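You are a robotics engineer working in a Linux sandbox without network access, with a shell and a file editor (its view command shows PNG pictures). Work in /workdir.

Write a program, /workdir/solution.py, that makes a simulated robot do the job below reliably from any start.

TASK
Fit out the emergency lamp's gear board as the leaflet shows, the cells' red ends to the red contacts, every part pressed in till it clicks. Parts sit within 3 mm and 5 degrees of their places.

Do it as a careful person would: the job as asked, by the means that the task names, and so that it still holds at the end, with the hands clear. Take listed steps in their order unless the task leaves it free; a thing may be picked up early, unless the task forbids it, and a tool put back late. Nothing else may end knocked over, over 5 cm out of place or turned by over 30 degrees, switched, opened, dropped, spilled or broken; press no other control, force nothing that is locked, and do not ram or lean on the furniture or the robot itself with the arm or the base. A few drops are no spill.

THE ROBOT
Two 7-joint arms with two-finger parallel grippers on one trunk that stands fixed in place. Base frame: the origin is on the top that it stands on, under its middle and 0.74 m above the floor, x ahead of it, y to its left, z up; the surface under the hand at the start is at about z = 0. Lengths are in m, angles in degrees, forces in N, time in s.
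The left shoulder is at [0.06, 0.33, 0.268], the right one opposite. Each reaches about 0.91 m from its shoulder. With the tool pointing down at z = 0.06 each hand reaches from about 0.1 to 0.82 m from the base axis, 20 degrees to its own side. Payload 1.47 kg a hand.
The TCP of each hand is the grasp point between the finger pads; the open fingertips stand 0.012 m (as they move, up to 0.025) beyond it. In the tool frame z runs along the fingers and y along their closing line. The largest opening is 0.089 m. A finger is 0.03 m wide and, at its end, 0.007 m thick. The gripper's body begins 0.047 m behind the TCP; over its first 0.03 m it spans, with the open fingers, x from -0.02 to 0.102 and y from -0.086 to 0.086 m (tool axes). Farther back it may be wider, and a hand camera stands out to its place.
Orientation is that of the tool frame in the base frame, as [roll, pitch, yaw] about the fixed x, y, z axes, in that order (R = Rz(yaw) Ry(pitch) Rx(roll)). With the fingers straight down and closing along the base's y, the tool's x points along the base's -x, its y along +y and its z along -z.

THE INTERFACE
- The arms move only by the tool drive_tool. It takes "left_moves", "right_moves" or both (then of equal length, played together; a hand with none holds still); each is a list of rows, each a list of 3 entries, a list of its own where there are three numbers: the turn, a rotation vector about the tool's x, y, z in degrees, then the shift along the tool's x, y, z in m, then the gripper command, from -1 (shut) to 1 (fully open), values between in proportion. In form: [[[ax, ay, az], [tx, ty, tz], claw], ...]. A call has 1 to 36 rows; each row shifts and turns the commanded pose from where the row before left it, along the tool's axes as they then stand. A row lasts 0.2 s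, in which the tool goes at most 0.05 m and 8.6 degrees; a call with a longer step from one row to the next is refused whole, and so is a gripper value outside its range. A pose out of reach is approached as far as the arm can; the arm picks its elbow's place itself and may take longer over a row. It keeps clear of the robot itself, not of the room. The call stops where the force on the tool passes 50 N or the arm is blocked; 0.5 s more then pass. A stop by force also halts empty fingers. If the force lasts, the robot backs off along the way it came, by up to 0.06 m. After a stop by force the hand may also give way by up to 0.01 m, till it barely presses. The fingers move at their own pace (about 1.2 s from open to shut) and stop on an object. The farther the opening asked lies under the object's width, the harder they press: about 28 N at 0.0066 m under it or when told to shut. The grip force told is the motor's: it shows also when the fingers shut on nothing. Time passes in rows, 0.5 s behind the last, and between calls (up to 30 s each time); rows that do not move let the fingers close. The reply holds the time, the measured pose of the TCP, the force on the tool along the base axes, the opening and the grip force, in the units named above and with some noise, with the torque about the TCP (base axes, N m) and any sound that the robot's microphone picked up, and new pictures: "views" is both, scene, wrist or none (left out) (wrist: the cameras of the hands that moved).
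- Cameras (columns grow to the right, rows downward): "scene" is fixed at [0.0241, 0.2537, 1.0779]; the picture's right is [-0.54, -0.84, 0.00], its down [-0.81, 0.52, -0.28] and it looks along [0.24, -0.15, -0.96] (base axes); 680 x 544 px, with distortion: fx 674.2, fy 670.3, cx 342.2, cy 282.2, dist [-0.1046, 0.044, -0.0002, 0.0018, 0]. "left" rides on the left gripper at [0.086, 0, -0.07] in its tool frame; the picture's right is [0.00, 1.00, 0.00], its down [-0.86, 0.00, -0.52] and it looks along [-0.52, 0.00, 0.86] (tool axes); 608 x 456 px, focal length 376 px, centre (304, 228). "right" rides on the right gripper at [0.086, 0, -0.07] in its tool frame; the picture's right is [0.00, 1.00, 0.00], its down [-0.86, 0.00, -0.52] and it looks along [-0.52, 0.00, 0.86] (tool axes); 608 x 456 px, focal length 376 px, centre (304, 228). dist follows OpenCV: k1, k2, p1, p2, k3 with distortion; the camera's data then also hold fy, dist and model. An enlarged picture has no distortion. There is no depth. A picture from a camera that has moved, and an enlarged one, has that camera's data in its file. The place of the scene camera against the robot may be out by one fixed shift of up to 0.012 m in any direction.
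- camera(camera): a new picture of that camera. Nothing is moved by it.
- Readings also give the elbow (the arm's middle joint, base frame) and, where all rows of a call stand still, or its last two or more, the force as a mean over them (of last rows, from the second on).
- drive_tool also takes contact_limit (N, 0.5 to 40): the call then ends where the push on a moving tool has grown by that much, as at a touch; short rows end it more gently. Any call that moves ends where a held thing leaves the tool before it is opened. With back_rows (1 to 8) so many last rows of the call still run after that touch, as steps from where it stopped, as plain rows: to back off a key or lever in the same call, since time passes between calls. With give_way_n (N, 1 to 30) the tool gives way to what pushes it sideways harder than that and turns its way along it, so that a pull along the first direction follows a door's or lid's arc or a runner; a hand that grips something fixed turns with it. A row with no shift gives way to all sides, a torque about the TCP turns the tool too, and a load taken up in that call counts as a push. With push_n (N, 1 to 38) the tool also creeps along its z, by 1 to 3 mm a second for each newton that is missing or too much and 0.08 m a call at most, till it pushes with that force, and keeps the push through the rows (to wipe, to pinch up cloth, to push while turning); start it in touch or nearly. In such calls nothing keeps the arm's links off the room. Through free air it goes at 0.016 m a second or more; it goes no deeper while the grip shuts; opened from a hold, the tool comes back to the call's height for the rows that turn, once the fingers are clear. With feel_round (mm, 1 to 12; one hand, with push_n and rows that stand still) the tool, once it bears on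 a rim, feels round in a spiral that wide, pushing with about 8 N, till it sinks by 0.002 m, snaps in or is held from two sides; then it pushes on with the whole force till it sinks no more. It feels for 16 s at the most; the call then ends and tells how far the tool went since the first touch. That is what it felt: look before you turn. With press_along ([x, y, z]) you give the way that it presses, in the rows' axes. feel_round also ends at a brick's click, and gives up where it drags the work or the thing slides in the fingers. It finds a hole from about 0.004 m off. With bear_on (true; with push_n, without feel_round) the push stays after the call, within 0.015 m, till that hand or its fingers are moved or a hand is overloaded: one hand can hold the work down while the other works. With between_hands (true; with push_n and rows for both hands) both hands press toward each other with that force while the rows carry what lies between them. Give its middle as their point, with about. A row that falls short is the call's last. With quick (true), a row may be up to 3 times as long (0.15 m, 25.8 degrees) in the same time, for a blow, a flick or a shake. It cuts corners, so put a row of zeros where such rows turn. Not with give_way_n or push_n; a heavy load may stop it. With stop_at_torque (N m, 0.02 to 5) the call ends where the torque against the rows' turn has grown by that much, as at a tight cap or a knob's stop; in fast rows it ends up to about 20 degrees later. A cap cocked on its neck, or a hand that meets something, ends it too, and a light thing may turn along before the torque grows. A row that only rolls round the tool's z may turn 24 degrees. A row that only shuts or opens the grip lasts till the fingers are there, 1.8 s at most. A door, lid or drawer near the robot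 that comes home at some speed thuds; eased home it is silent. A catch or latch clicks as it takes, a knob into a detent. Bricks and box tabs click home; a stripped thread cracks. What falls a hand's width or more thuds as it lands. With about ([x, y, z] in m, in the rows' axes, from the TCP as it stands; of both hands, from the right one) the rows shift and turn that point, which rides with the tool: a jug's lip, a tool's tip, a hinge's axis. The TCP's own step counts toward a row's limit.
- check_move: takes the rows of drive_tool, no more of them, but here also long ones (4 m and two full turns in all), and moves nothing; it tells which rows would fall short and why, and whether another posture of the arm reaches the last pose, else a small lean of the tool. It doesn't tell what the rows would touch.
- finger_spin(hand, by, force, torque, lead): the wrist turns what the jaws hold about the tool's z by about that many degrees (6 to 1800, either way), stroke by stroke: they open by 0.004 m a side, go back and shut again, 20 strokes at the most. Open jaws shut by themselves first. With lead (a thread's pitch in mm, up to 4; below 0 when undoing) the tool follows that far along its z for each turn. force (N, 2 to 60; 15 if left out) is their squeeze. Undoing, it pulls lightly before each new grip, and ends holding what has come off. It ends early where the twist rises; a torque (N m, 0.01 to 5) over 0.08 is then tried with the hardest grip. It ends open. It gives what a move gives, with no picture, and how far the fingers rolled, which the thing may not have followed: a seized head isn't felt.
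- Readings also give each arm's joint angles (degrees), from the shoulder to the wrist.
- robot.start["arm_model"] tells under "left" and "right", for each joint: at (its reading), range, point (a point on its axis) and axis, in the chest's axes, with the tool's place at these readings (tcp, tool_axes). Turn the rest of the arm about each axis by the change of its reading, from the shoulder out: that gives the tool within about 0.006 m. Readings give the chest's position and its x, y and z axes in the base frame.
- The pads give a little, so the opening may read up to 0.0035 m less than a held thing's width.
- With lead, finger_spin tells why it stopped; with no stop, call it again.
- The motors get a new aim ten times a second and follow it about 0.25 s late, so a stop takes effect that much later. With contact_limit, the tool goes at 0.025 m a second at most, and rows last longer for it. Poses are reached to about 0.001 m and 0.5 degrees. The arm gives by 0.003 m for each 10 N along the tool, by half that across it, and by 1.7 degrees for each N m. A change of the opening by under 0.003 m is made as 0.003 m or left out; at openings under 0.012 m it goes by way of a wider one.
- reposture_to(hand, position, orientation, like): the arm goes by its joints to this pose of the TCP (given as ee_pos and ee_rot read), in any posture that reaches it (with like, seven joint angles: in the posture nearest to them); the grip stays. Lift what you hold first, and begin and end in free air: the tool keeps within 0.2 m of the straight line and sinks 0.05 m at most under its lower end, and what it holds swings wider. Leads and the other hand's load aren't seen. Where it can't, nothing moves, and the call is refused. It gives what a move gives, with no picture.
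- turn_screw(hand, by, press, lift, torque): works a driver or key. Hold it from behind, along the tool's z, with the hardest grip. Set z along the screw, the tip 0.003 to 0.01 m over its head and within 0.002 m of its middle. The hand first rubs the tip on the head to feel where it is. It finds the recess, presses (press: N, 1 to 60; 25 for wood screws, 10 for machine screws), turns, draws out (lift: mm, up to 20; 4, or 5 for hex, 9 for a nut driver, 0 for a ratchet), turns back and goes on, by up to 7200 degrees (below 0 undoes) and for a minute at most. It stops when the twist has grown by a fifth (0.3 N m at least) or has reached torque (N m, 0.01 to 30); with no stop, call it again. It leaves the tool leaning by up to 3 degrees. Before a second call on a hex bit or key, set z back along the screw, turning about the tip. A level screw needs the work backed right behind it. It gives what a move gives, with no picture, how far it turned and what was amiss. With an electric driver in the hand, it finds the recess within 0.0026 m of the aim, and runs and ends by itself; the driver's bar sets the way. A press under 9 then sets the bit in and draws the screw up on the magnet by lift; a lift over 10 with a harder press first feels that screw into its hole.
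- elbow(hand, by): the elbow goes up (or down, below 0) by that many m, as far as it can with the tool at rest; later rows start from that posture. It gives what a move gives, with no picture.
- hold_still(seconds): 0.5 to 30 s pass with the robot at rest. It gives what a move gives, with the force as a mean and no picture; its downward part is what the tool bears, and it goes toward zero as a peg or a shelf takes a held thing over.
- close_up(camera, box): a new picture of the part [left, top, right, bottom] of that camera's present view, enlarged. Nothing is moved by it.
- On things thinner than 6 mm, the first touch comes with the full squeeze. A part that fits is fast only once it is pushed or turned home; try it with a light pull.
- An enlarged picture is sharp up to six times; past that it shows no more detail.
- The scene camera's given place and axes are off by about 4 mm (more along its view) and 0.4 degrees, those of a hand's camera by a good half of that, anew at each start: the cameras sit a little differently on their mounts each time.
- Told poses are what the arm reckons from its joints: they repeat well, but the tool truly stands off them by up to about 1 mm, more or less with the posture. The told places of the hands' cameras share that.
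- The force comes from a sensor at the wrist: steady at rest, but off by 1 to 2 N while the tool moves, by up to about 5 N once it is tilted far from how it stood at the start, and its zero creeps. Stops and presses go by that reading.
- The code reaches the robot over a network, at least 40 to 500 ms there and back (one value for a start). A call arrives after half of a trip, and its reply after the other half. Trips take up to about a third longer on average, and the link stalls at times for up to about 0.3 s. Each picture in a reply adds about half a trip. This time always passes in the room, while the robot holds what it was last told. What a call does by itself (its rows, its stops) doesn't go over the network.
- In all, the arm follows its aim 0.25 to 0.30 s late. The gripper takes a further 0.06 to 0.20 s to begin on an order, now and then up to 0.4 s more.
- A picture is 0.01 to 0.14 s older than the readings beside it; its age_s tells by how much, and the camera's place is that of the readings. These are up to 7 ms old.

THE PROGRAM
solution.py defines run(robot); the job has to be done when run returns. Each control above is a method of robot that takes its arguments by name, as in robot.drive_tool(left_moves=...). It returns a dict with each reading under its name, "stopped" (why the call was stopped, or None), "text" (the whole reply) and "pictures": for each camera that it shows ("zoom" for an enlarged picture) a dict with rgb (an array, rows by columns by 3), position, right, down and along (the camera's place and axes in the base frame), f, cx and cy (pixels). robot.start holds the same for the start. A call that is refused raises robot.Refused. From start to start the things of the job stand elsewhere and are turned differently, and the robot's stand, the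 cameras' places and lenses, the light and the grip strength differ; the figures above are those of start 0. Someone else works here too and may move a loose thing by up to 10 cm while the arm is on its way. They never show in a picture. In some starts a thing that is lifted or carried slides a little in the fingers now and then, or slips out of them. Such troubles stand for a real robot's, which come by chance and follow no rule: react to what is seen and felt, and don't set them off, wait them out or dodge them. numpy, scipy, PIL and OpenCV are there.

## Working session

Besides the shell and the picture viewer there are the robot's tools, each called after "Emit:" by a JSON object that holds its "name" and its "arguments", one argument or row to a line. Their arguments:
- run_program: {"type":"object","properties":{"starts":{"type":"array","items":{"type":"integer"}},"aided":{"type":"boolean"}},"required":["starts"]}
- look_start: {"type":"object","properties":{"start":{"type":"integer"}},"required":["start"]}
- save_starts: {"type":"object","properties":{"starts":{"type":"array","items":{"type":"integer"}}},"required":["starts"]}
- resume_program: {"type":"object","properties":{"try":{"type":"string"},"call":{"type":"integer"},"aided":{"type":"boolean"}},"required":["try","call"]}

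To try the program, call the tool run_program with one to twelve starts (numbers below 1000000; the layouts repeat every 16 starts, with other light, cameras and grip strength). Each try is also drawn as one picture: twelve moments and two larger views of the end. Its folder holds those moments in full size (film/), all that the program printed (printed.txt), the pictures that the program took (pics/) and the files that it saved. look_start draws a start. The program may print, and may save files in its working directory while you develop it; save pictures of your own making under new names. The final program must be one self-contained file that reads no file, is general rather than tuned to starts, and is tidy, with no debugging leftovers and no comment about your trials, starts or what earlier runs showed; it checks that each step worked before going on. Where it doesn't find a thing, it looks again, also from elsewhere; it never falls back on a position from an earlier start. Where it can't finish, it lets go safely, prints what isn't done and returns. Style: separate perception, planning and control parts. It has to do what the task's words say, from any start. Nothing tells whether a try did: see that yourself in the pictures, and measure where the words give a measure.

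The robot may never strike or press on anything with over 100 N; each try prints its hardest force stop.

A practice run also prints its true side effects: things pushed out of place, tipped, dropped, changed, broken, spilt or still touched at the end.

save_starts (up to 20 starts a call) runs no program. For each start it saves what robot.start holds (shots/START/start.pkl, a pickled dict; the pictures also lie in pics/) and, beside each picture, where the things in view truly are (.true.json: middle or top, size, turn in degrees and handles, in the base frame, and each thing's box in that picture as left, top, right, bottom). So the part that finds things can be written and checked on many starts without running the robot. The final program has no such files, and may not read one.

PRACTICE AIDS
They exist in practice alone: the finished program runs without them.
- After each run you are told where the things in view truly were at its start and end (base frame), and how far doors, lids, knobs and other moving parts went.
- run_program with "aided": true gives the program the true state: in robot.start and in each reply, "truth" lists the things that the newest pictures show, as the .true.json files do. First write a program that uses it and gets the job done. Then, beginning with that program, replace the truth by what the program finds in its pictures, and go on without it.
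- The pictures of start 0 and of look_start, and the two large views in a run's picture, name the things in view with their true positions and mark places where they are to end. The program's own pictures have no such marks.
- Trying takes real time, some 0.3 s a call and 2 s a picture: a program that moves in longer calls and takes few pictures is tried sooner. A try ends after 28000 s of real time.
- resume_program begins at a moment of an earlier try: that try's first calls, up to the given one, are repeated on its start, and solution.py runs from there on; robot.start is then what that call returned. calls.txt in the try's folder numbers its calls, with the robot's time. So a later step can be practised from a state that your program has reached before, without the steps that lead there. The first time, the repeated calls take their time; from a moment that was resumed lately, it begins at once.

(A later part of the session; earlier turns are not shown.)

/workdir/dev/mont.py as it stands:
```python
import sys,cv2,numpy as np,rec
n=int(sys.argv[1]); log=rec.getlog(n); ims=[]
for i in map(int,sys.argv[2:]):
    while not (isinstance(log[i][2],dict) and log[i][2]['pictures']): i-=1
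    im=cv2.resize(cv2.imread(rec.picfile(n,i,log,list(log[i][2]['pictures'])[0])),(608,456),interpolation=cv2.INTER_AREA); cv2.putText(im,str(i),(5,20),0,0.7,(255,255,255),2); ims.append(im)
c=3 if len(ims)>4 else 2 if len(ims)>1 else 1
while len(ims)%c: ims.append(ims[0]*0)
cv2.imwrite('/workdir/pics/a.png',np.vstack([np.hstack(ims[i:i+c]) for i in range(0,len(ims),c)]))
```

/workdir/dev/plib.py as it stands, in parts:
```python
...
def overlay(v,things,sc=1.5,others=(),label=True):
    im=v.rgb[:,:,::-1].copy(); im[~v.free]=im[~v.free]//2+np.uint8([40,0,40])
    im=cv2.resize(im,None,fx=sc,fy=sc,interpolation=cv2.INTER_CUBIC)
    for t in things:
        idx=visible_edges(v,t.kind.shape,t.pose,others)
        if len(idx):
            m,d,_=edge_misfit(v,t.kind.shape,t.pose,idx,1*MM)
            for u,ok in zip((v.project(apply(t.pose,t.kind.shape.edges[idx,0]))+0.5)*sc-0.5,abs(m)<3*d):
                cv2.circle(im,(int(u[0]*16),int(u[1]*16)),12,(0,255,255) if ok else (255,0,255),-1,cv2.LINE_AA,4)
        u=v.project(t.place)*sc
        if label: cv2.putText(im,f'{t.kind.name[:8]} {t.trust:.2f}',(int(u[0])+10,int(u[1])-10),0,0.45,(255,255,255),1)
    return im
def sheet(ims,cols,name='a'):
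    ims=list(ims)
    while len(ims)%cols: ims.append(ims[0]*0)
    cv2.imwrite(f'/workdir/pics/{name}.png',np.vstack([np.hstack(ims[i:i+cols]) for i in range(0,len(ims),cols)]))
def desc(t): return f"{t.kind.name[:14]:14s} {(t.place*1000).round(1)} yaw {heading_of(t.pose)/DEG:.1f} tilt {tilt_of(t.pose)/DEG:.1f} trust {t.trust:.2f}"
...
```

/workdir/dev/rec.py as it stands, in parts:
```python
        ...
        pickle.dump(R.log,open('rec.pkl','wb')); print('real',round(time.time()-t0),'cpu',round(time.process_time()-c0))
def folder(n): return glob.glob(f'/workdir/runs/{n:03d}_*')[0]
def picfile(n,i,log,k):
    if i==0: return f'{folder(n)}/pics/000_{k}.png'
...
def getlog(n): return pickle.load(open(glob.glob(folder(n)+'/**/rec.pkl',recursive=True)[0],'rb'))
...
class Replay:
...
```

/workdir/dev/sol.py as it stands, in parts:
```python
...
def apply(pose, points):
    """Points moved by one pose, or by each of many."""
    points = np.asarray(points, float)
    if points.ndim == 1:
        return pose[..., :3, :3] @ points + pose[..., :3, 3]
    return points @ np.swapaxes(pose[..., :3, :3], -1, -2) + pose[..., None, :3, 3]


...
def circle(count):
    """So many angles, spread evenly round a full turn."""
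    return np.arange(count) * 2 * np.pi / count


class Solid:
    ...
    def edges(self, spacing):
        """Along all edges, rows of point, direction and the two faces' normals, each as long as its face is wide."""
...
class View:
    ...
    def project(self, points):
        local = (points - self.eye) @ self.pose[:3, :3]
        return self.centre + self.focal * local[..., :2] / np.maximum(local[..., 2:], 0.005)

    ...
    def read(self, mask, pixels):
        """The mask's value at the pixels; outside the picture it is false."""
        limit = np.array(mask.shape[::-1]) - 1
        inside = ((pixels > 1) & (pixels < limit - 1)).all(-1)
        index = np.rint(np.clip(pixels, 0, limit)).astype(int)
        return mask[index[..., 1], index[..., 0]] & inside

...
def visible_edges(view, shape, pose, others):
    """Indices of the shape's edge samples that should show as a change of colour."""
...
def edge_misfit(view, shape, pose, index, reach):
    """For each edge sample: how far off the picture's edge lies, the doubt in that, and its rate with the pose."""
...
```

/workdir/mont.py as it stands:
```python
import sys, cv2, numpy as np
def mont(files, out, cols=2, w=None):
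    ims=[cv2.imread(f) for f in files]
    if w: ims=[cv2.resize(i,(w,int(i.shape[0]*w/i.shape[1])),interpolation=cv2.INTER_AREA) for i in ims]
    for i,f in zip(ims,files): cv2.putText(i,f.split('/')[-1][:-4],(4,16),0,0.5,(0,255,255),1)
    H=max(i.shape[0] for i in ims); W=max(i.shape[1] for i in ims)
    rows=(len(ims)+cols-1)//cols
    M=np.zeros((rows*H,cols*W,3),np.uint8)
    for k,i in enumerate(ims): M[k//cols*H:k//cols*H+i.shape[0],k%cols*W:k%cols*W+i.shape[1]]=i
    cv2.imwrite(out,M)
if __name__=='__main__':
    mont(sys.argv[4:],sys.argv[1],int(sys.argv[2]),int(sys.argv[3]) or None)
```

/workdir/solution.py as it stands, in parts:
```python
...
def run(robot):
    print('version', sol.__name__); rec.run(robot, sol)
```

Emit:
{"name": "run_program", "arguments": {
  "starts": [1,6],
  "aided": true
}}

```text
start 1: the program ran to its end; ended at 981 s after 512 calls; force stops 0; side effects: none; picture: runs/022_start1/film.png
truly, at the start (base frame, m): gear board middle [0.16, 0.103, 0.022], turned 86.0 degrees; charger module middle [0.368, -0.274, 0.019], turned -93.0 degrees; plug-in relay middle [0.374, -0.159, 0.019], turned -93.0 degrees; plug-in relay middle [0.296, -0.295, 0.019], turned -95.0 degrees; mains fuse middle [0.306, -0.161, 0.016], turned -91.0 degrees; battery fuse middle [0.234, -0.229, 0.016], turned -97.0 degrees; narrow terminal block middle [0.228, -0.293, 0.015], turned -89.0 degrees; medium terminal block middle [0.3, -0.229, 0.015], turned -98.0 degrees; wide terminal block middle [0.236, -0.157, 0.015], turned -88.0 degrees; battery cell middle [0.417, 0.407, 0.009], turned -126.0 degrees; battery cell middle [0.383, 0.263, 0.009], turned -4.0 degrees; battery cell middle [0.38, 0.047, 0.009], turned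 84.0 degrees; cell clamp bar middle [0.335, 0.442, 0.005], turned -151.0 degrees; test button cap middle [0.202, 0.416, 0.007], turned -56.0 degrees; leaflet middle [0.549, 0.085, 0.133], turned -90.0 degrees; cell rack middle [0.26, 0.315, 0.005], turned -90.0 degrees
truly, at the end (base frame, m): gear board middle [0.16, 0.107, 0.022], turned 86.0 degrees; charger module middle [0.118, 0.122, 0.026], turned 86.0 degrees; plug-in relay middle [0.122, 0.176, 0.026], turned 86.0 degrees; plug-in relay middle [0.124, 0.212, 0.026], turned 86.0 degrees; mains fuse middle [0.16, 0.107, 0.023], turned -94.0 degrees; battery fuse middle [0.163, 0.157, 0.023], turned -94.0 degrees; narrow terminal block middle [0.209, 0.201, 0.022], turned 86.0 degrees; medium terminal block middle [0.203, 0.106, 0.022], turned -94.0 degrees; wide terminal block middle [0.206, 0.155, 0.022], turned -94.0 degrees; battery cell middle [0.186, 0.03, 0.024], turned 85.0 degrees; battery cell middle [0.155, 0.032, 0.025], turned 86.0 degrees; battery cell middle [0.124, 0.034, 0.024], turned 86.0 degrees; cell clamp bar middle [0.155, 0.032, 0.038], turned 86.0 degrees; test button cap middle [0.166, 0.204, 0.025], turned -125.0 degrees
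4 slid? 0.8 [-0.2  0.   3.8  0.  -0.8  0. ]
   437 load 0.89 [ 0.6 -0.  -0.7  0.   0.1 -0. ]
   437 board 0.89 [-0.1  0.2 -0.2  0.   0.   0. ] lag [0.2 0.3 0.2 0.1 0.  0. ]
   438 lag [-0.4  0.1  0.4  0.1  0.2  0. ]
   439 touch 3.4 [-0.   0.2 -3.4  0.1  0.2  0. ] [0.7 0.  0.5]
   441 wiggled [-0.1 -0.4 -1.4  0.   0.1  0. ] [ 1.7 -0.5  0.3]
   448 top 1.4
   453 press 1.2 [-1.1 -1.5 17.2] 1
   456 check 0.72 [ 0.1  0.  -0.1 -0.1 -0.3 -0.4] True
12. The wide terminal block is home.
   456 plan left [ 228. -292.   15.] [ 67.  32.   7. 100.   1.  34. -18.] 3.4
   462 pick left [ 228.3 -293.4   16.4] 90 1 0.98 lean 15 cost 0.9 True
   465 low look 0.85 [-0.3 -0.3 -0.1  0.1 -0.3  0.3]
   470 load 0.76 [-0.  -0.1 -0.5 -0.   1.5 -0. ]
   470 slid? 0.76 [-0.  -0.1 -0.5 -0.   1.5 -0. ]
   473 load 0.96 [ 0.5 -0.  -0.2 -0.  -1.5  0. ]
   473 board 0.83 [-0.1 -0.1 -0.2  0.   0.  -0.1] lag [-0.5  0.3 -0.2 -0.1  0.1 -0. ]
   474 lag [-0.4  0.1 -0.3 -0.  -0.3 -0.1]
   475 touch 7.2 [ 1.9 -0.1 -6.9  0.1  0.1  0. ] [ 0.5  0.1 -0.4]
   477 wiggled [ 1.9 -0.5 -2.8  0.1  0.2  0. ] [ 1.3  0.8 -0.5]
   479 load 0.98 [ 0.2 -0.  -0.   0.  -0.4  0. ]
   479 board 0.84 [-0.1  0.4 -0.  -0.  -0.  -0. ] lag [-0.6  0.4 -0.4  0.2  0.1 -0.1]
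   480 lag [-0.1 -0.3  0.3  0.2 -0.3  0. ]
   481 touch 7.2 [ 2.  -0.2 -7.   0.3 -0.3  0. ] [ 0.3  0.  -0.8]
   483 wiggled [ 2.4  0.6 -5.9 -0.1  0.1 -0.1] [ 0.8  0.6 -0.5]
   485 load 0.94 [-0.   0.  -0.  -0.   0.1  0. ]
   485 board 0.83 [ 0.2  0.1 -0.  -0.   0.  -0.1] lag [-0.1  0.4 -0.2 -0.1  0.1 -0.1]
   486 lag [ 0.4  0.4  0.3 -0.1  0.2 -0.1]
   487 touch 7.1 [ 1.5  0.8 -7.  -0.1  0.2 -0.1] [ 0.  -0.3 -0.8]
   489 wiggled [ 2.   1.1 -6.4  0.1 -0.  -0.1] [ 0.6  0.1 -0.5]
   490 stopped stopped in row 3 (left hand): it sank and bears again, or is held from two sides; the commanded pose is now the measured one 0.016
   490 felt 3.1
   492 load 0.98 [ 0.  0. -0. -0.  0.  0.]
   492 board 0.83 [ 0.1  0.  -0.   0.   0.   0. ] lag [-0.3  0.1  0.3  0.1 -0.   0.2]
   493 lag [-0.5  0.2 -0.2  0.1  0.   0.2]
   494 touch 7.4 [ 1.6  0.3 -7.2  0.1  0.1  0.2] [ 0.3 -0.3 -1. ]
   496 wiggled [ 2.3  0.6 -6.  -0.  -0.1  0.1] [ 0.6  0.  -0.4]
   497 stopped stopped in row 3 (left hand): it sank and bears again, or is held from two sides; the commanded pose is now the measured one 0.016
   497 felt 2.1
   504 top -0.2
   507 press 0.4 [ 0.1  4.9 16.8] 0
   510 check 0.7 [-0.5 -0.  -0.  -0.  -0.   0. ] True
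13. The narrow terminal block is home.
real 1290 cpu 57

start 6: the program ran to its end; ended at 815 s after 539 calls; force stops 0; side effects: none; picture: runs/022_start6/film.png
truly, at the start (base frame, m): gear board middle [0.327, 0.125, 0.022], turned -100.0 degrees; charger module middle [0.387, -0.206, 0.019], turned -63.0 degrees; plug-in relay middle [0.335, -0.104, 0.019], turned -62.0 degrees; plug-in relay middle [0.336, -0.26, 0.019], turned -65.0 degrees; mains fuse middle [0.277, -0.14, 0.016], turned -61.0 degrees; battery fuse middle [0.249, -0.235, 0.016], turned -66.0 degrees; medium terminal block middle [0.306, -0.202, 0.015], turned -68.0 degrees; wide terminal block middle [0.215, -0.172, 0.015], turned -58.0 degrees; battery cell middle [0.115, 0.175, 0.009], turned -150.0 degrees; battery cell middle [0.271, 0.387, 0.013], turned -99.0 degrees; battery cell middle [0.393, 0.518, 0.009], turned 129.0 degrees; cell clamp bar middle [0.416, 0.337, 0.005], turned -171.0 degrees; test button cap middle [0.417, 0.593, 0.007], turned 134.0 degrees; component tray middle [0.305, -0.198, 0.006], turned -63.0 degrees; leaflet middle [0.582, 0.109, 0.133], turned -90.0 degrees; cell rack middle [0.241, 0.413, 0.005], turned -72.0 degrees
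truly, at the end (base frame, m): gear board middle [0.329, 0.118, 0.022], turned -98.0 degrees; charger module middle [0.37, 0.101, 0.026], turned -98.0 degrees; plug-in relay middle [0.363, 0.047, 0.026], turned -98.0 degrees; plug-in relay middle [0.358, 0.011, 0.026], turned -98.0 degrees; mains fuse middle [0.329, 0.118, 0.023], turned -98.0 degrees; battery fuse middle [0.322, 0.069, 0.023], turned -98.0 degrees; narrow terminal block middle [0.15, 0.074, 0.011], turned 81.0 degrees; medium terminal block middle [0.286, 0.122, 0.022], turned -97.0 degrees; wide terminal block middle [0.279, 0.073, 0.022], turned -98.0 degrees; battery cell middle [0.339, 0.192, 0.025], turned -98.0 degrees; battery cell middle [0.37, 0.188, 0.024], turned -98.0 degrees; battery cell middle [0.308, 0.197, 0.024], turned -98.0 degrees; cell clamp bar middle [0.339, 0.192, 0.038], turned 83.0 degrees; test button cap middle [0.316, 0.022, 0.024], turned 37.0 degrees
 0.4)]
   499 plan right [177. 124.  14.] [ 78.  11.  -2. 128.  -0.  40. -50.] 1.3
   502 pick right [174.9 125.1  13.4] 126 1 0.77 lean 0 cost -0.4 True
   505 low look 0.8 [-0.1 -0.2 -0.7  0.5  0.1 -0. ]
   509 load 0.79 [ 0.  -0.2 -0.2 -0.2  0.1  0. ]
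   509 slid? 0.79 [ 0.  -0.2 -0.2 -0.2  0.1  0. ]
   512 load 0.6 [ 0.1 -0.1 -0.1 -0.1  0.3  0. ]
   512 slid? 0.6 [ 0.1 -0.1 -0.1 -0.1  0.3  0. ]
   512 board 0.95 [-0.2  0.1 -0.1  0.1  0.1 -0. ] lag [-0.  -0.6  0.4  0.2  0.1 -0.1]
   513 lag [ 0.1 -0.7 -0.4  0.2  0.4 -0.1]
   514 touch 5.8 [ 0.8 -0.4 -5.8  0.2  0.4 -0.1] [ 0.   0.5 -0.2]
   516 wiggled [ 0.9 -0.7 -3.9 -0.  -0.1 -0.1] [ 0.9  1.  -0.4]
   518 load 0.65 [ 0.1 -0.  -0.1 -0.   0.1  0. ]
   518 slid? 0.65 [ 0.1 -0.  -0.1 -0.   0.1  0. ]
   518 board 0.98 [0.5 0.3 0.  0.  0.  0. ] lag [ 0.3  0.7 -1.2 -0.  -0.1 -0.1]
   519 lag [-0.1 -0.7 -0.8  0.1 -0.1 -0.1]
   520 touch 5.5 [ 1.3 -0.3 -5.5  0.1  0.1 -0.1] [-1.3  2.5 -0.6]
   522 wiggled [ 1.1 -0.9 -4.   0.  -0.  -0.1] [ 0.8  1.3 -0.4]
   524 load 0.65 [ 0.   0.  -0.  -0.1  0.   0. ]
   524 slid? 0.65 [ 0.   0.  -0.  -0.1  0.   0. ]
   524 board 0.97 [ 0.2  0.1 -0.   0.   0.   0.1] lag [-0.   0.3 -0.7  0.  -0.  -0.1]
   525 lag [ 0.4 -0.1 -1.1 -0.  -0.1  0. ]
   526 touch 6.0 [ 1.2  0.  -6.   0.1 -0.   0. ] [-0.5  1.2 -0.9]
   528 wiggled [ 0.9 -0.2 -4.2 -0.  -0.   0. ] [ 1.   1.2 -0.3]
   529 stopped stopped in row 3 (right hand): it sank and bears again, or is held from two sides; the commanded pose is now the measured one 0.016
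   529 felt 3.3
   531 load 0.83 [ 0.1  0.  -0.  -0.1 -0.3  0. ]
   531 board 0.09 [-0.5  0.3 -0.   0.   0.  -0. ] lag [ 0.4  0.5 -0.3  0.2 -0.2  0.1]
Setback with the narrow terminal block: the board has moved.
   531 at
Setback with the narrow terminal block: no grasp reaches it.
   537 at
Setback with the narrow terminal block: no grasp reaches it.
   537 at
Setback with the narrow terminal block: no grasp reaches it.
   537 at
Setback with the narrow terminal block: no grasp reaches it.
   537 at
Setback with the narrow terminal block: no grasp reaches it.
   537 at
Setback with the narrow terminal block: no grasp reaches it.
   537 at
Setback with the narrow terminal block: no grasp reaches it.
   537 at
Setback with the narrow terminal block: no grasp reaches it.
   537 at
Setback with the narrow terminal block: no grasp reaches it.
   537 at
Setback with the narrow terminal block: no grasp reaches it.
   537 at
Not done: narrow terminal block
real 1263 cpu 166
```

```bash
cd /workdir/dev && python - <<'EOF'
s=open('rec.py').read()
s=s.replace("def folder(n): return glob.glob(f'/workdir/runs/{n:03d}_*')[0]","def folder(n):\n    n=str(n).split('.'); return glob.glob(f'/workdir/runs/{int(n[0]):03d}_start'+(n[1] if len(n)>1 else '*'))[0]")
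open('rec.py','w').write(s)
EOF
sed -i 's/n=int(sys.argv\[1\])/n=sys.argv[1]/' mont.py
cat > a.py <<'EOF'
import rec,collections,numpy as np
for n in ('22.1','22.6'):
    log=rec.getlog(n); S=collections.defaultdict(list); t=0
    for name,k,r in log[1:]:
        if isinstance(r,dict):
            dt=r.get('time_s',t)-t; t+=dt
            S[name,bool(r['pictures']),'contact_limit' in k].append((r['wall'],dt))
    for k,v in S.items(): v=np.array(v); print(n,k,len(v),v.sum(0).round(),v.mean(0).round(2))
EOF
python a.py; cd ..; grep -v -E " (lag|low look|top|check|load|board) " runs/022_start1/printed.txt | head -120 | cut -c1-150
```

```text
22.1 ('reposture_to', False, False) 110 [284. 267.] [2.58 2.43]
22.1 ('drive_tool', True, False) 65 [151.  84.] [2.33 1.29]
22.1 ('drive_tool', False, False) 230 [543. 446.] [2.36 1.94]
22.1 ('drive_tool', False, True) 76 [210. 184.] [2.76 2.43]
22.1 ('close_up', True, False) 31 [46.  0.] [1.47 0.  ]
22.6 ('reposture_to', False, False) 108 [241. 246.] [2.23 2.28]
22.6 ('drive_tool', True, False) 68 [134.  57.] [1.97 0.84]
22.6 ('drive_tool', False, False) 238 [465. 341.] [1.95 1.43]
22.6 ('drive_tool', False, True) 89 [215. 171.] [2.42 1.92]
22.6 ('close_up', True, False) 36 [41.  0.] [1.13 0.  ]
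version v013144
   4 search right [('cell', 0.9), ('cell', 0.8), ('cell', 1.0)]
   4 plan right [377.  46.  12.] [ 52.  12.  -3. 126.   1.  42. -36.] 3.7
   12 mount [ 0.7  0.8 -0.8 -0.1  0.1  0. ]
   16 pick right [380.5  48.1  10.3] 84 1 0.87 lean 0 cost 2.1 True
   21 stopped stopped in row 4 (right hand): the held thing left the tool; the commanded pose is now the measured one 0.0
Setback with the cell: it slipped out of the fingers.
   21 at
   21 plan left [417. 407.  14.] [-12.  -4.  -2. 146.  -1.  37.  40.] 4.1
   31 mount [-0.  -0.4 -0.1  0.1 -0.1 -0. ]
   35 plan left [377.  26.  12.] [ 43.   8.   3. 131.  -0.  40. -52.] 3.7
   38 pick left [377.3  23.   12.8] 82 2 0.87 lean 0 cost 2.1 True
   50 touch 9.6 [ 1.1  1.1 -9.6  0.1 -0.1 -0.2] [ 0.3 -1.2 -0.6]
   52 wiggled [ 0.6  0.9 -7.7  0.1 -0.2 -0.2] [ 0.  -1.9 -1.6]
   64 press 6.1 [-0.9 -1.4 10.5] 1
1. The cell is home.
   67 plan left [418. 409.  12.] [ -6.  -4.  -8. 146.  -3.  36.  42.] 3.0
   72 pick left [417.5 408.6  11.7] -126 1 0.88 lean 0 cost 1.0 True
   86 touch 10.8 [  0.6   0.2 -10.8  -0.    0.2   0.1] [-0.3 -2.1 -0.2]
   88 wiggled [ 0.  -0.1 -8.4 -0.   0.1  0.1] [ 0.6 -0.7 -1.2]
   100 press 6.5 [ 0.7 -1.1  9. ] 1
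2. The cell is home.
   103 plan left [384. 264.  13.] [  79.  -31.  -70.  152.  -39.   49. -144.] 2.9
   107 pick left [381.9 263.1  11.9] -5 2 0.9 lean 0 cost 1.1 True
   120 touch 7.4 [ 0.9  0.2 -7.4 -0.  -0.2  0.1] [ 0.2 -0.6 -0.1]
   131 press 5.2 [-0.5 -1.2  7.7] 1
3. The cell is home.
   134 plan left [336. 443.   7.] [-22. -20.  -0. 161.   1.  38. -84.] 1.9
   139 pick left [335.5 441.    7.2] -61 1 0.89 lean 0 cost -0.2 True
   153 touch 1.9 [ 0.1 -0.1 -1.9 -0.2  0.2 -0.1] [-0.5  0.1  0.9]
   164 press 1.3 [-2.1  2.5 17.4] 1
4. The clamp bar is home.
   171 search left []
   177 search right [('char', 0.8)]
   177 plan right [ 368. -273.   18.] [  5. -16.   6. 158.   2.  38. 103.] 1.8
   180 pick right [ 368.  -274.    18.5] 87 0 0.94 lean 0 cost -0.2 True
   193 touch 1.7 [ 0.1  0.  -1.7  0.1  0.2  0.1] [-0.2  0.8  2.3]
   205 press 1.2 [ 0.2 -1.9 18.3] 1
5. The charger module is home.
   208 plan left [ 375. -158.   18.] [ 44.  23.  12. 114.   8.  32. 137.] 2.9
   215 pick left [ 374.4 -159.4   18.8] -92 0 0.98 lean -15 cost 0.8 True
   228 touch 1.0 [-0.1  0.4 -1.  -0.2  0.1  0. ] [ 0.  -0.6  0.5]
   240 press 1.5 [ 3.3  5.  28. ] 1
6. The relay is home.
   243 plan left [ 297. -295.   19.] [ 47.  33.  22. 107.  11.  16. 138.] 3.2
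   247 pick left [ 296.4 -295.4   18.5] 85 0 0.97 lean -15 cost 2.7 True
   261 touch 5.2 [-0.7 -0.2 -5.2  0.2  0.  -0.2] [ 0.1 -0.4  0.4]
   263 wiggled [ 0.3  0.2 -2.1  0.1  0.  -0.3] [ 0.9 -1.1  0.4]
   275 press 1.7 [ 2.2  1.  26.9] 1
7. The relay is home.
   278 plan right [ 306. -161.   15.] [ 37. -20.  -3. 162.  -1.  38. -54.] 1.6
   287 pick right [ 306.5 -161.    15.6] 89 0 0.94 lean 0 cost -0.5 True
   294 slid? 0.77 [-0.  -0.  -0.2  0.  -0.3  0. ]
   297 slid? 0.79 [ 0.5 -0.  -0.5  0.   0.  -0. ]
   299 touch 4.8 [ 0.3  0.1 -4.8 -0.   0.3 -0.2] [ 0.  -0.1  0. ]
   301 wiggled [ 0.1 -0.3 -2.7 -0.   0.1 -0.1] [ 1.2  0.4 -0.2]
   314 press 1.3 [-0.8 -2.4 23.9] 1
8. The mains fuse is home.
   317 plan right [ 234. -230.   15.] [ 64. -62. -45. 177. -44.  64. -21.] 3.8
   321 pick right [ 234.2 -228.1   16.8] -97 0 0.91 lean 0 cost 1.3 True
   334 touch 1.6 [ 0.3 -0.4 -1.6 -0.2 -0.1 -0.3] [-0.1  0.1  0.8]
   346 press 1.2 [-0.6 -1.7 16.6] 1
9. The battery fuse is home.
   349 plan left [203. 416.   8.] [-31. -43.  -4. 173.   0.  64.  11.] 4.9
   355 pick left [202.4 416.8   8.1] -136 0 0.65 lean -15 cost 3.4 True
Setback with the button cap: it is not between the fingers.
   358 at
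   358 plan left [202. 417.   8.] [-34. -43.   7. 174.   1.  64. -16.] 5.1
   361 not there
   361 plan left [265. 423.  10.] [-24. -26.  -1. 163.   1.  57.   5.] 5.5
   363 pick left [265.  423.4   8.4] -60 0 0.75 lean -15 cost 3.2 True
   371 slid? 0.78 [-0.5 -0.1 -0.   0.   0.2 -0. ]
   376 touch 1.9 [-0.2 -0.1 -1.9 -0.3  0.   0. ] [ 0.2 -0.3 -0.2]
   386 press 0.5 [-1.5  3.  15.9] 0
10. The button cap is home.
   389 plan right [ 300. -228.   16.] [ 22. -29.   0. 168.   1.  41. -60.] 1.5
   395 pick right [ 300.6 -229.1   14.7] 82 1 1.0 lean 0 cost -0.5 True
   403 slid? 0.77 [ 0.4  0.  -0.2  0.1 -0.4 -0. ]
   408 touch 1.8 [-0.1  0.5 -1.8  0.  -0.2 -0.1] [0.4 0.  0.8]
   420 press 1.2 [-0.7 -0.6 18.2] 1
11. The medium terminal block is home.
   423 plan right [ 236. -157.   14.] [ 46. -34.  -1. 171.  -1.  42. -46.] 1.4
   426 pick right [ 236.7 -157.4   14.4] -89 2 0.96 lean 0 cost -0.4 True
   434 slid? 0.8 [-0.2  0.   3.8  0.  -0.8  0. ]
   439 touch 3.4 [-0.   0.2 -3.4  0.1  0.2  0. ] [0.7 0.  0.5]
   441 wiggled [-0.1 -0.4 -1.4  0.   0.1  0. ] [ 1.7 -0.5  0.3]
   453 press 1.2 [-1.1 -1.5 17.2] 1
12. The wide terminal block is home.
   456 plan left [ 228. -292.   15.] [ 67.  32.   7. 100.   1.  34. -18.] 3.4
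   462 pick left [ 228.3 -293.4   16.4] 90 1 0.98 lean 15 cost 0.9 True
   470 slid? 0.76 [-0.  -0.1 -0.5 -0.   1.5 -0. ]
   475 touch 7.2 [ 1.9 -0.1 -6.9  0.1  0.1  0. ] [ 0.5  0.1 -0.4]
   477 wiggled [ 1.9 -0.5 -2.8  0.1  0.2  0. ] [ 1.3  0.8 -0.5]
   481 touch 7.2 [ 2.  -0.2 -7.   0.3 -0.3  0. ] [ 0.3  0.  -0.8]
   483 wiggled [ 2.4  0.6 -5.9 -0.1  0.1 -0.1] [ 0.8  0.6 -0.5]
   487 touch 7.1 [ 1.5  0.8 -7.  -0.1  0.2 -0.1] [ 0.  -0.3 -0.8]
   489 wiggled [ 2.   1.1 -6.4  0.1 -0.  -0.1] [ 0.6  0.1 -0.5]
   490 stopped stopped in row 3 (left hand): it sank and bears again, or is held from two sides; the commanded pose is now the measured one 0.016
   490 felt 3.1
   494 touch 7.4 [ 1.6  0.3 -7.2  0.1  0.1  0.2] [ 0.3 -0.3 -1. ]
   496 wiggled [ 2.3  0.6 -6.  -0.  -0.1  0.1] [ 0.6  0.  -0.4]
   497 stopped stopped in row 3 (left hand): it sank and bears again, or is held from two sides; the commanded pose is now the measured one 0.016
   497 felt 2.1
   507 press 0.4 [ 0.1  4.9 16.8] 0
13. The narrow terminal block is home.
real 1290 cpu 57
```

```bash
cd /workdir; grep -v -E " (lag|low look|top|check|load|board) " runs/022_start6/printed.txt | head -150 | cut -c1-150
```

```text
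version v013144
   6 search left [('cell', 0.6)]
   6 plan right [118. 173.  13.] [ 61.  28.  18. 103.   3.  61.  46.] 6.5
   16 mount [-1.6  0.1 -0.2 -0.1 -0.1  0. ]
   19 pick right [115.5 175.4  10.6] -150 0 0.85 lean -30 cost 5.4 False
   33 search right [('cell', 1.0)]
   33 plan right [175. 125.  13.] [ 77.  15.  -2. 121.   1.  44.  14.] 2.3
   37 pick right [176.  126.8  11.5] -120 1 0.89 lean 0 cost 0.7 True
Setback with the cell: it is not between the fingers.
   40 at
   40 plan left [176. 127.  11.] [ 40. -42.  22. 174.  18.  48. -77.] 3.1
   52 mount [-0.1  1.3 -0.   0.2 -0.2 -0.1]
   56 plan left [270. 385.  13.] [ -19.  -40.   -1.  175.   -1.   45. -118.] 2.7
   59 pick left [270.3 386.   13.8] -99 0 0.9 lean 0 cost 0.8 True
   71 touch 6.9 [-0.2 -0.1 -6.9  0.   0.1 -0.1] [0.2 0.4 0.5]
   83 press 6.3 [ 0.  -0.2 11.6] 1
1. The cell is home.
   90 search left []
   96 search right []
   101 search left [('cell', 0.8)]
   101 plan left [395. 518.  14.] [-34.  -3.   8. 145.   3.  38. 101.] 2.7
   104 pick left [391.9 518.6   9.9] 129 1 0.88 lean 0 cost 1.0 True
   117 touch 6.8 [ 0.2 -0.4 -6.8 -0.  -0.1  0.1] [-0.1  0.2  0.3]
   129 press 6.6 [-0.7 -0.9 11.3] 1
2. The cell is home.
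   136 search left [('cell', 0.8)]
   136 plan left [136.  47.  14.] [ 70. -21.   6. 162.   2.  39. 135.] 1.8
   141 pick left [138.5  45.9  10.6] -120 1 0.92 lean 0 cost -0.5 True
   153 touch 7.2 [-0.4  0.7 -7.2 -0.2  0.   0. ] [ 0.  -0.1 -0.6]
   164 press 4.9 [ 0.4 -0.9  7.3] 1
3. The cell is home.
   167 plan left [417. 338.   7.] [ -8.  -8.   7. 151.   1.  37.  98.] 1.7
   170 pick left [415.3 338.2   6. ] -80 1 0.95 lean 0 cost -0.2 True
   182 touch 1.6 [ 0.7  0.2 -1.6  0.1 -0.1 -0.2] [ 0.   0.1 -0.2]
   193 press 1.3 [-1.7  0.4 17. ] 1
4. The clamp bar is home.
   196 plan right [ 387. -205.   17.] [  6.  -9.  15. 151.   4.  39. -99.] 1.6
   202 pick right [ 386.  -204.4   16.9] -64 2 0.75 lean 0 cost 0.1 True
   210 slid? 0.99 [-2.5 -0.2 -1.2 -0.1  0.9  0.1]
   215 touch 2.4 [ 0.4  0.2 -2.4  0.   0.   0.1] [0.3 0.  0.2]
   227 press 1.4 [-0.8 -0.4 16. ] 1
5. The charger module is home.
   230 plan right [ 335. -102.   18.] [ 51.  -9. -12. 151.  -3.  37. -75.] 1.4
   233 pick right [ 334.5 -103.9   19.2] 117 1 0.96 lean 0 cost -0.6 True
   245 touch 1.2 [-0.   0.2 -1.2  0.   0.2 -0.1] [0.1 0.1 0.5]
   259 press 1.3 [-1.4 -0.9 26.5] 1
6. The relay is home.
   262 plan right [ 336. -261.   19.] [  13.  -23.    1.  164.    2.   39. -102.] 1.6
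   265 pick right [ 335.7 -260.2   19.4] 115 1 0.97 lean 0 cost -0.6 True
   277 touch 1.3 [ 0.3 -0.2 -1.3 -0.   0.1  0.1] [0.2 0.2 0.5]
   289 press 1.3 [-1.  -2.1 23.5] 1
7. The relay is home.
   292 plan right [ 277. -140.   16.] [ 42. -23.  -1. 164.   0.  38. -78.] 1.2
   295 pick right [ 276.2 -139.6   17. ] 119 1 0.96 lean 0 cost -0.5 True
   308 touch 1.2 [ 0.3  0.  -1.2 -0.2  0.   0. ] [0.  0.  0.6]
   322 press 1.4 [-0.7 -0.5 23.2] 1
8. The mains fuse is home.
   325 plan left [ 249. -235.   16.] [72. 33. -1. 95. -1. 53.  6.] 2.0
   331 pick left [ 249.9 -235.2   15.9] 114 0 0.98 lean 0 cost -0.5 True
   344 touch 2.2 [ 0.5 -0.3 -2.2 -0.2 -0.   0.3] [-0.3  0.1  0.2]
   355 press 1.2 [-1.6  1.8 16.2] 1
9. The battery fuse is home.
   358 plan left [415. 594.   8.] [-40.   7.   3. 134.  -0.  39. -65.] 2.4
   363 pick left [417.7 592.9   8.2] -119 0 0.85 lean 0 cost 0.7 True
   377 touch 1.9 [-0.1 -0.2 -1.9  0.1  0.1  0. ] [-0.3  0.1  0.2]
   387 press 1.3 [-1.2  1.6  9.2] 1
10. The button cap is home.
   390 plan left [ 307. -201.   15.] [64. 31.  1. 97. -0. 52. -2.] 1.4
   394 pick left [ 306.9 -201.7   15.5] -68 0 0.96 lean 0 cost -0.4 True
   407 touch 1.9 [ 0.  -0.4 -1.9 -0.2  0.1 -0.2] [-0.3 -0.4  0.5]
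   418 press 1.5 [-2.2  1.3 17.6] 1
11. The medium terminal block is home.
   421 plan left [ 214. -171.   14.] [ 75.  20.  -2. 115.  -0.  45.  16.] 1.5
   425 pick left [ 215.4 -171.8   14.9] 122 1 0.96 lean 0 cost -0.5 True
   437 touch 3.8 [ 0.3  0.  -3.8 -0.  -0.2 -0.2] [-0.1 -0.1 -0.2]
   439 wiggled [-0.1  0.4 -1.6  0.1 -0.2 -0.2] [ 0.4  0.3 -0.6]
   449 press 1.2 [-1.3  2.5 16.5] 1
12. The wide terminal block is home.
   452 plan right [ 278. -293.   16.] [  9. -42.   1. 176.   1.  46.  68.] 1.5
   458 pick right [ 276.6 -293.9   16.4] 121 1 0.97 lean 0 cost 1.4 True
   469 slid? 0.69 [-0.1 -0.   0.1 -0.   0.5 -0. ]
   471 touch 6.6 [ 1.5  0.1 -6.5  0.1  0.  -0.1] [-0.1  1.   0. ]
   473 wiggled [ 1.5 -0.5 -4.8 -0.   0.  -0.1] [ 1.   1.2 -0.1]
   475 slid? 0.75 [-0.1 -0.   0.  -0.1  0.1 -0. ]
   477 touch 8.0 [ 0.2 -0.5 -8.   0.   0.1 -0.1] [0.4 0.5 0.3]
   479 slid? 0.73 [-0.2 -0.   0.  -0.   0.8  0. ]
   481 touch 7.2 [ 1.4  0.  -7.2 -0.1  0.1 -0.1] [0.1 1.2 0.3]
   483 wiggled [ 1.4 -0.3 -4.9 -0.1  0.2 -0.1] [ 1.1  1.7 -0.5]
   484 stopped stopped in row 3 (right hand): it sank and bears again, or is held from two sides; the commanded pose is now the measured one 0.016
   484 felt 3.8
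   486 slid? 0.79 [-0.   0.   0.1 -0.  -0.8  0. ]
   488 touch 7.6 [ 0.6  0.4 -7.6 -0.1 -0.2  0.1] [0.1 0.4 0.2]
   489 stopped stopped in row 3 (right hand): it sank and bears again, or is held from two sides; the commanded pose is now the measured one 0.016
   489 felt 3.8
Setback with the narrow terminal block: it doesn't go into its seat.
   489 at
   499 search right [('narr', 0.8), ('narr', 0.6), ('narr', 0.4)]
   499 plan right [177. 124.  14.] [ 78.  11.  -2. 128.  -0.  40. -50.] 1.3
   502 pick right [174.9 125.1  13.4] 126 1 0.77 lean 0 cost -0.4 True
   509 slid? 0.79 [ 0.  -0.2 -0.2 -0.2  0.1  0. ]
   512 slid? 0.6 [ 0.1 -0.1 -0.1 -0.1  0.3  0. ]
   514 touch 5.8 [ 0.8 -0.4 -5.8  0.2  0.4 -0.1] [ 0.   0.5 -0.2]
   516 wiggled [ 0.9 -0.7 -3.9 -0.  -0.1 -0.1] [ 0.9  1.  -0.4]
   518 slid? 0.65 [ 0.1 -0.  -0.1 -0.   0.1  0. ]
   520 touch 5.5 [ 1.3 -0.3 -5.5  0.1  0.1 -0.1] [-1.3  2.5 -0.6]
   522 wiggled [ 1.1 -0.9 -4.   0.  -0.  -0.1] [ 0.8  1.3 -0.4]
   524 slid? 0.65 [ 0.   0.  -0.  -0.1  0.   0. ]
   526 touch 6.0 [ 1.2  0.  -6.   0.1 -0.   0. ] [-0.5  1.2 -0.9]
   528 wiggled [ 0.9 -0.2 -4.2 -0.  -0.   0. ] [ 1.   1.2 -0.3]
   529 stopped stopped in row 3 (right hand): it sank and bears again, or is held from two sides; the commanded pose is now the measured one 0.016
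   529 felt 3.3
   531 at
Setback with the narrow terminal block: no grasp reaches it.
   537 at
Setback with the narrow terminal block: no grasp reaches it.
   537 at
Setback with the narrow terminal block: no grasp reaches it.
   537 at
Setback with the narrow terminal block: no grasp reaches it.
   537 at
Setback with the narrow terminal block: no grasp reaches it.
   537 at
Setback with the narrow terminal block: no grasp reaches it.
   537 at
Setback with the narrow terminal block: no grasp reaches it.
   537 at
Setback with the narrow terminal block: no grasp reaches it.
   537 at
Setback with the narrow terminal block: no grasp reaches it.
   537 at
Setback with the narrow terminal block: no grasp reaches it.
   537 at
Not done: narrow terminal block
real 1263 cpu 166
```

```bash
cd /workdir/dev && cat > rp.py <<'EOF'
"""replay helpers: rp.views(run, calls) re-runs the recorded version and keeps each fit's (call, view, before, after, others)"""
import sys,io,importlib,rec,pickle,cv2,numpy as np
sys.path.insert(0,'/workdir/dev')
def replay(n,stop=10**9,hook=None,quiet=True,module=None):
    sol=importlib.import_module(module or open(rec.folder(n)+'/printed.txt').readline().split()[1])
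    R=rec.Replay(n,stop); sol.NOTE=R; job=sol.Job(R); fits=[]
    old=sol.fit
    def fit(views,thing,lee,reach,others=(),**k):
        r=old(views,thing,lee,reach,others,**k); fits.append((len(R.log)-1,views[-1],thing,r,list(others))); del fits[:-400]; return r
    sol.fit=fit
    if hook: hook(sol,job,R)
    if quiet: sys.stdout=io.StringIO()
    try: job.run()
    except rec.End as e: pass
    sys.stdout=sys.__stdout__; sol.fit=old
    return sol,job,fits
def draw(sol,v,things,sc=1.5,others=()):
    im=v.image[:,:,::-1].clip(0,255).astype(np.uint8).copy(); im[~v.free]=im[~v.free]//2+np.uint8([40,0,40])
    im=cv2.resize(im,None,fx=sc,fy=sc,interpolation=cv2.INTER_CUBIC)
    for t in things:
        idx=sol.visible_edges(v,t.kind.shape,t.pose,[o for o in list(others)+list(things) if o is not t])
        if len(idx):
            m,d,_=sol.edge_misfit(v,t.kind.shape,t.pose,idx,0.001)
            for u,ok in zip((v.project(sol.apply(t.pose,t.kind.shape.edges[idx,0]))+0.5)*sc-0.5,abs(m)<3*d):
                cv2.circle(im,(int(u[0]*16),int(u[1]*16)),20,(0,255,255) if ok else (255,0,255),-1,cv2.LINE_AA,4)
        u=v.project(t.place)*sc
        cv2.putText(im,f'{t.kind.name[:8]} {t.trust:.2f}',(int(u[0])+10,int(u[1])-10),0,0.5,(255,255,255),1)
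    return im
def sheet(ims,cols,name='a'):
    ims=list(ims)
    while len(ims)%cols: ims.append(ims[0]*0)
    cv2.imwrite(f'/workdir/pics/{name}.png',np.vstack([np.hstack(ims[i:i+cols]) for i in range(0,len(ims),cols)]))
EOF
cat > a.py <<'EOF'
from rp import *
sol,job,fits=replay('22.6',532)
ims=[]
for c in (469,475,512,531):
    F=[f for f in fits if f[0]==c]; ims.append(draw(sol,F[0][1],[F[0][3],F[-1][3]]))
sheet(ims,2)
EOF
time python a.py
```

```text
real	0m41.909s
user	0m50.004s
sys	0m0.720s
```

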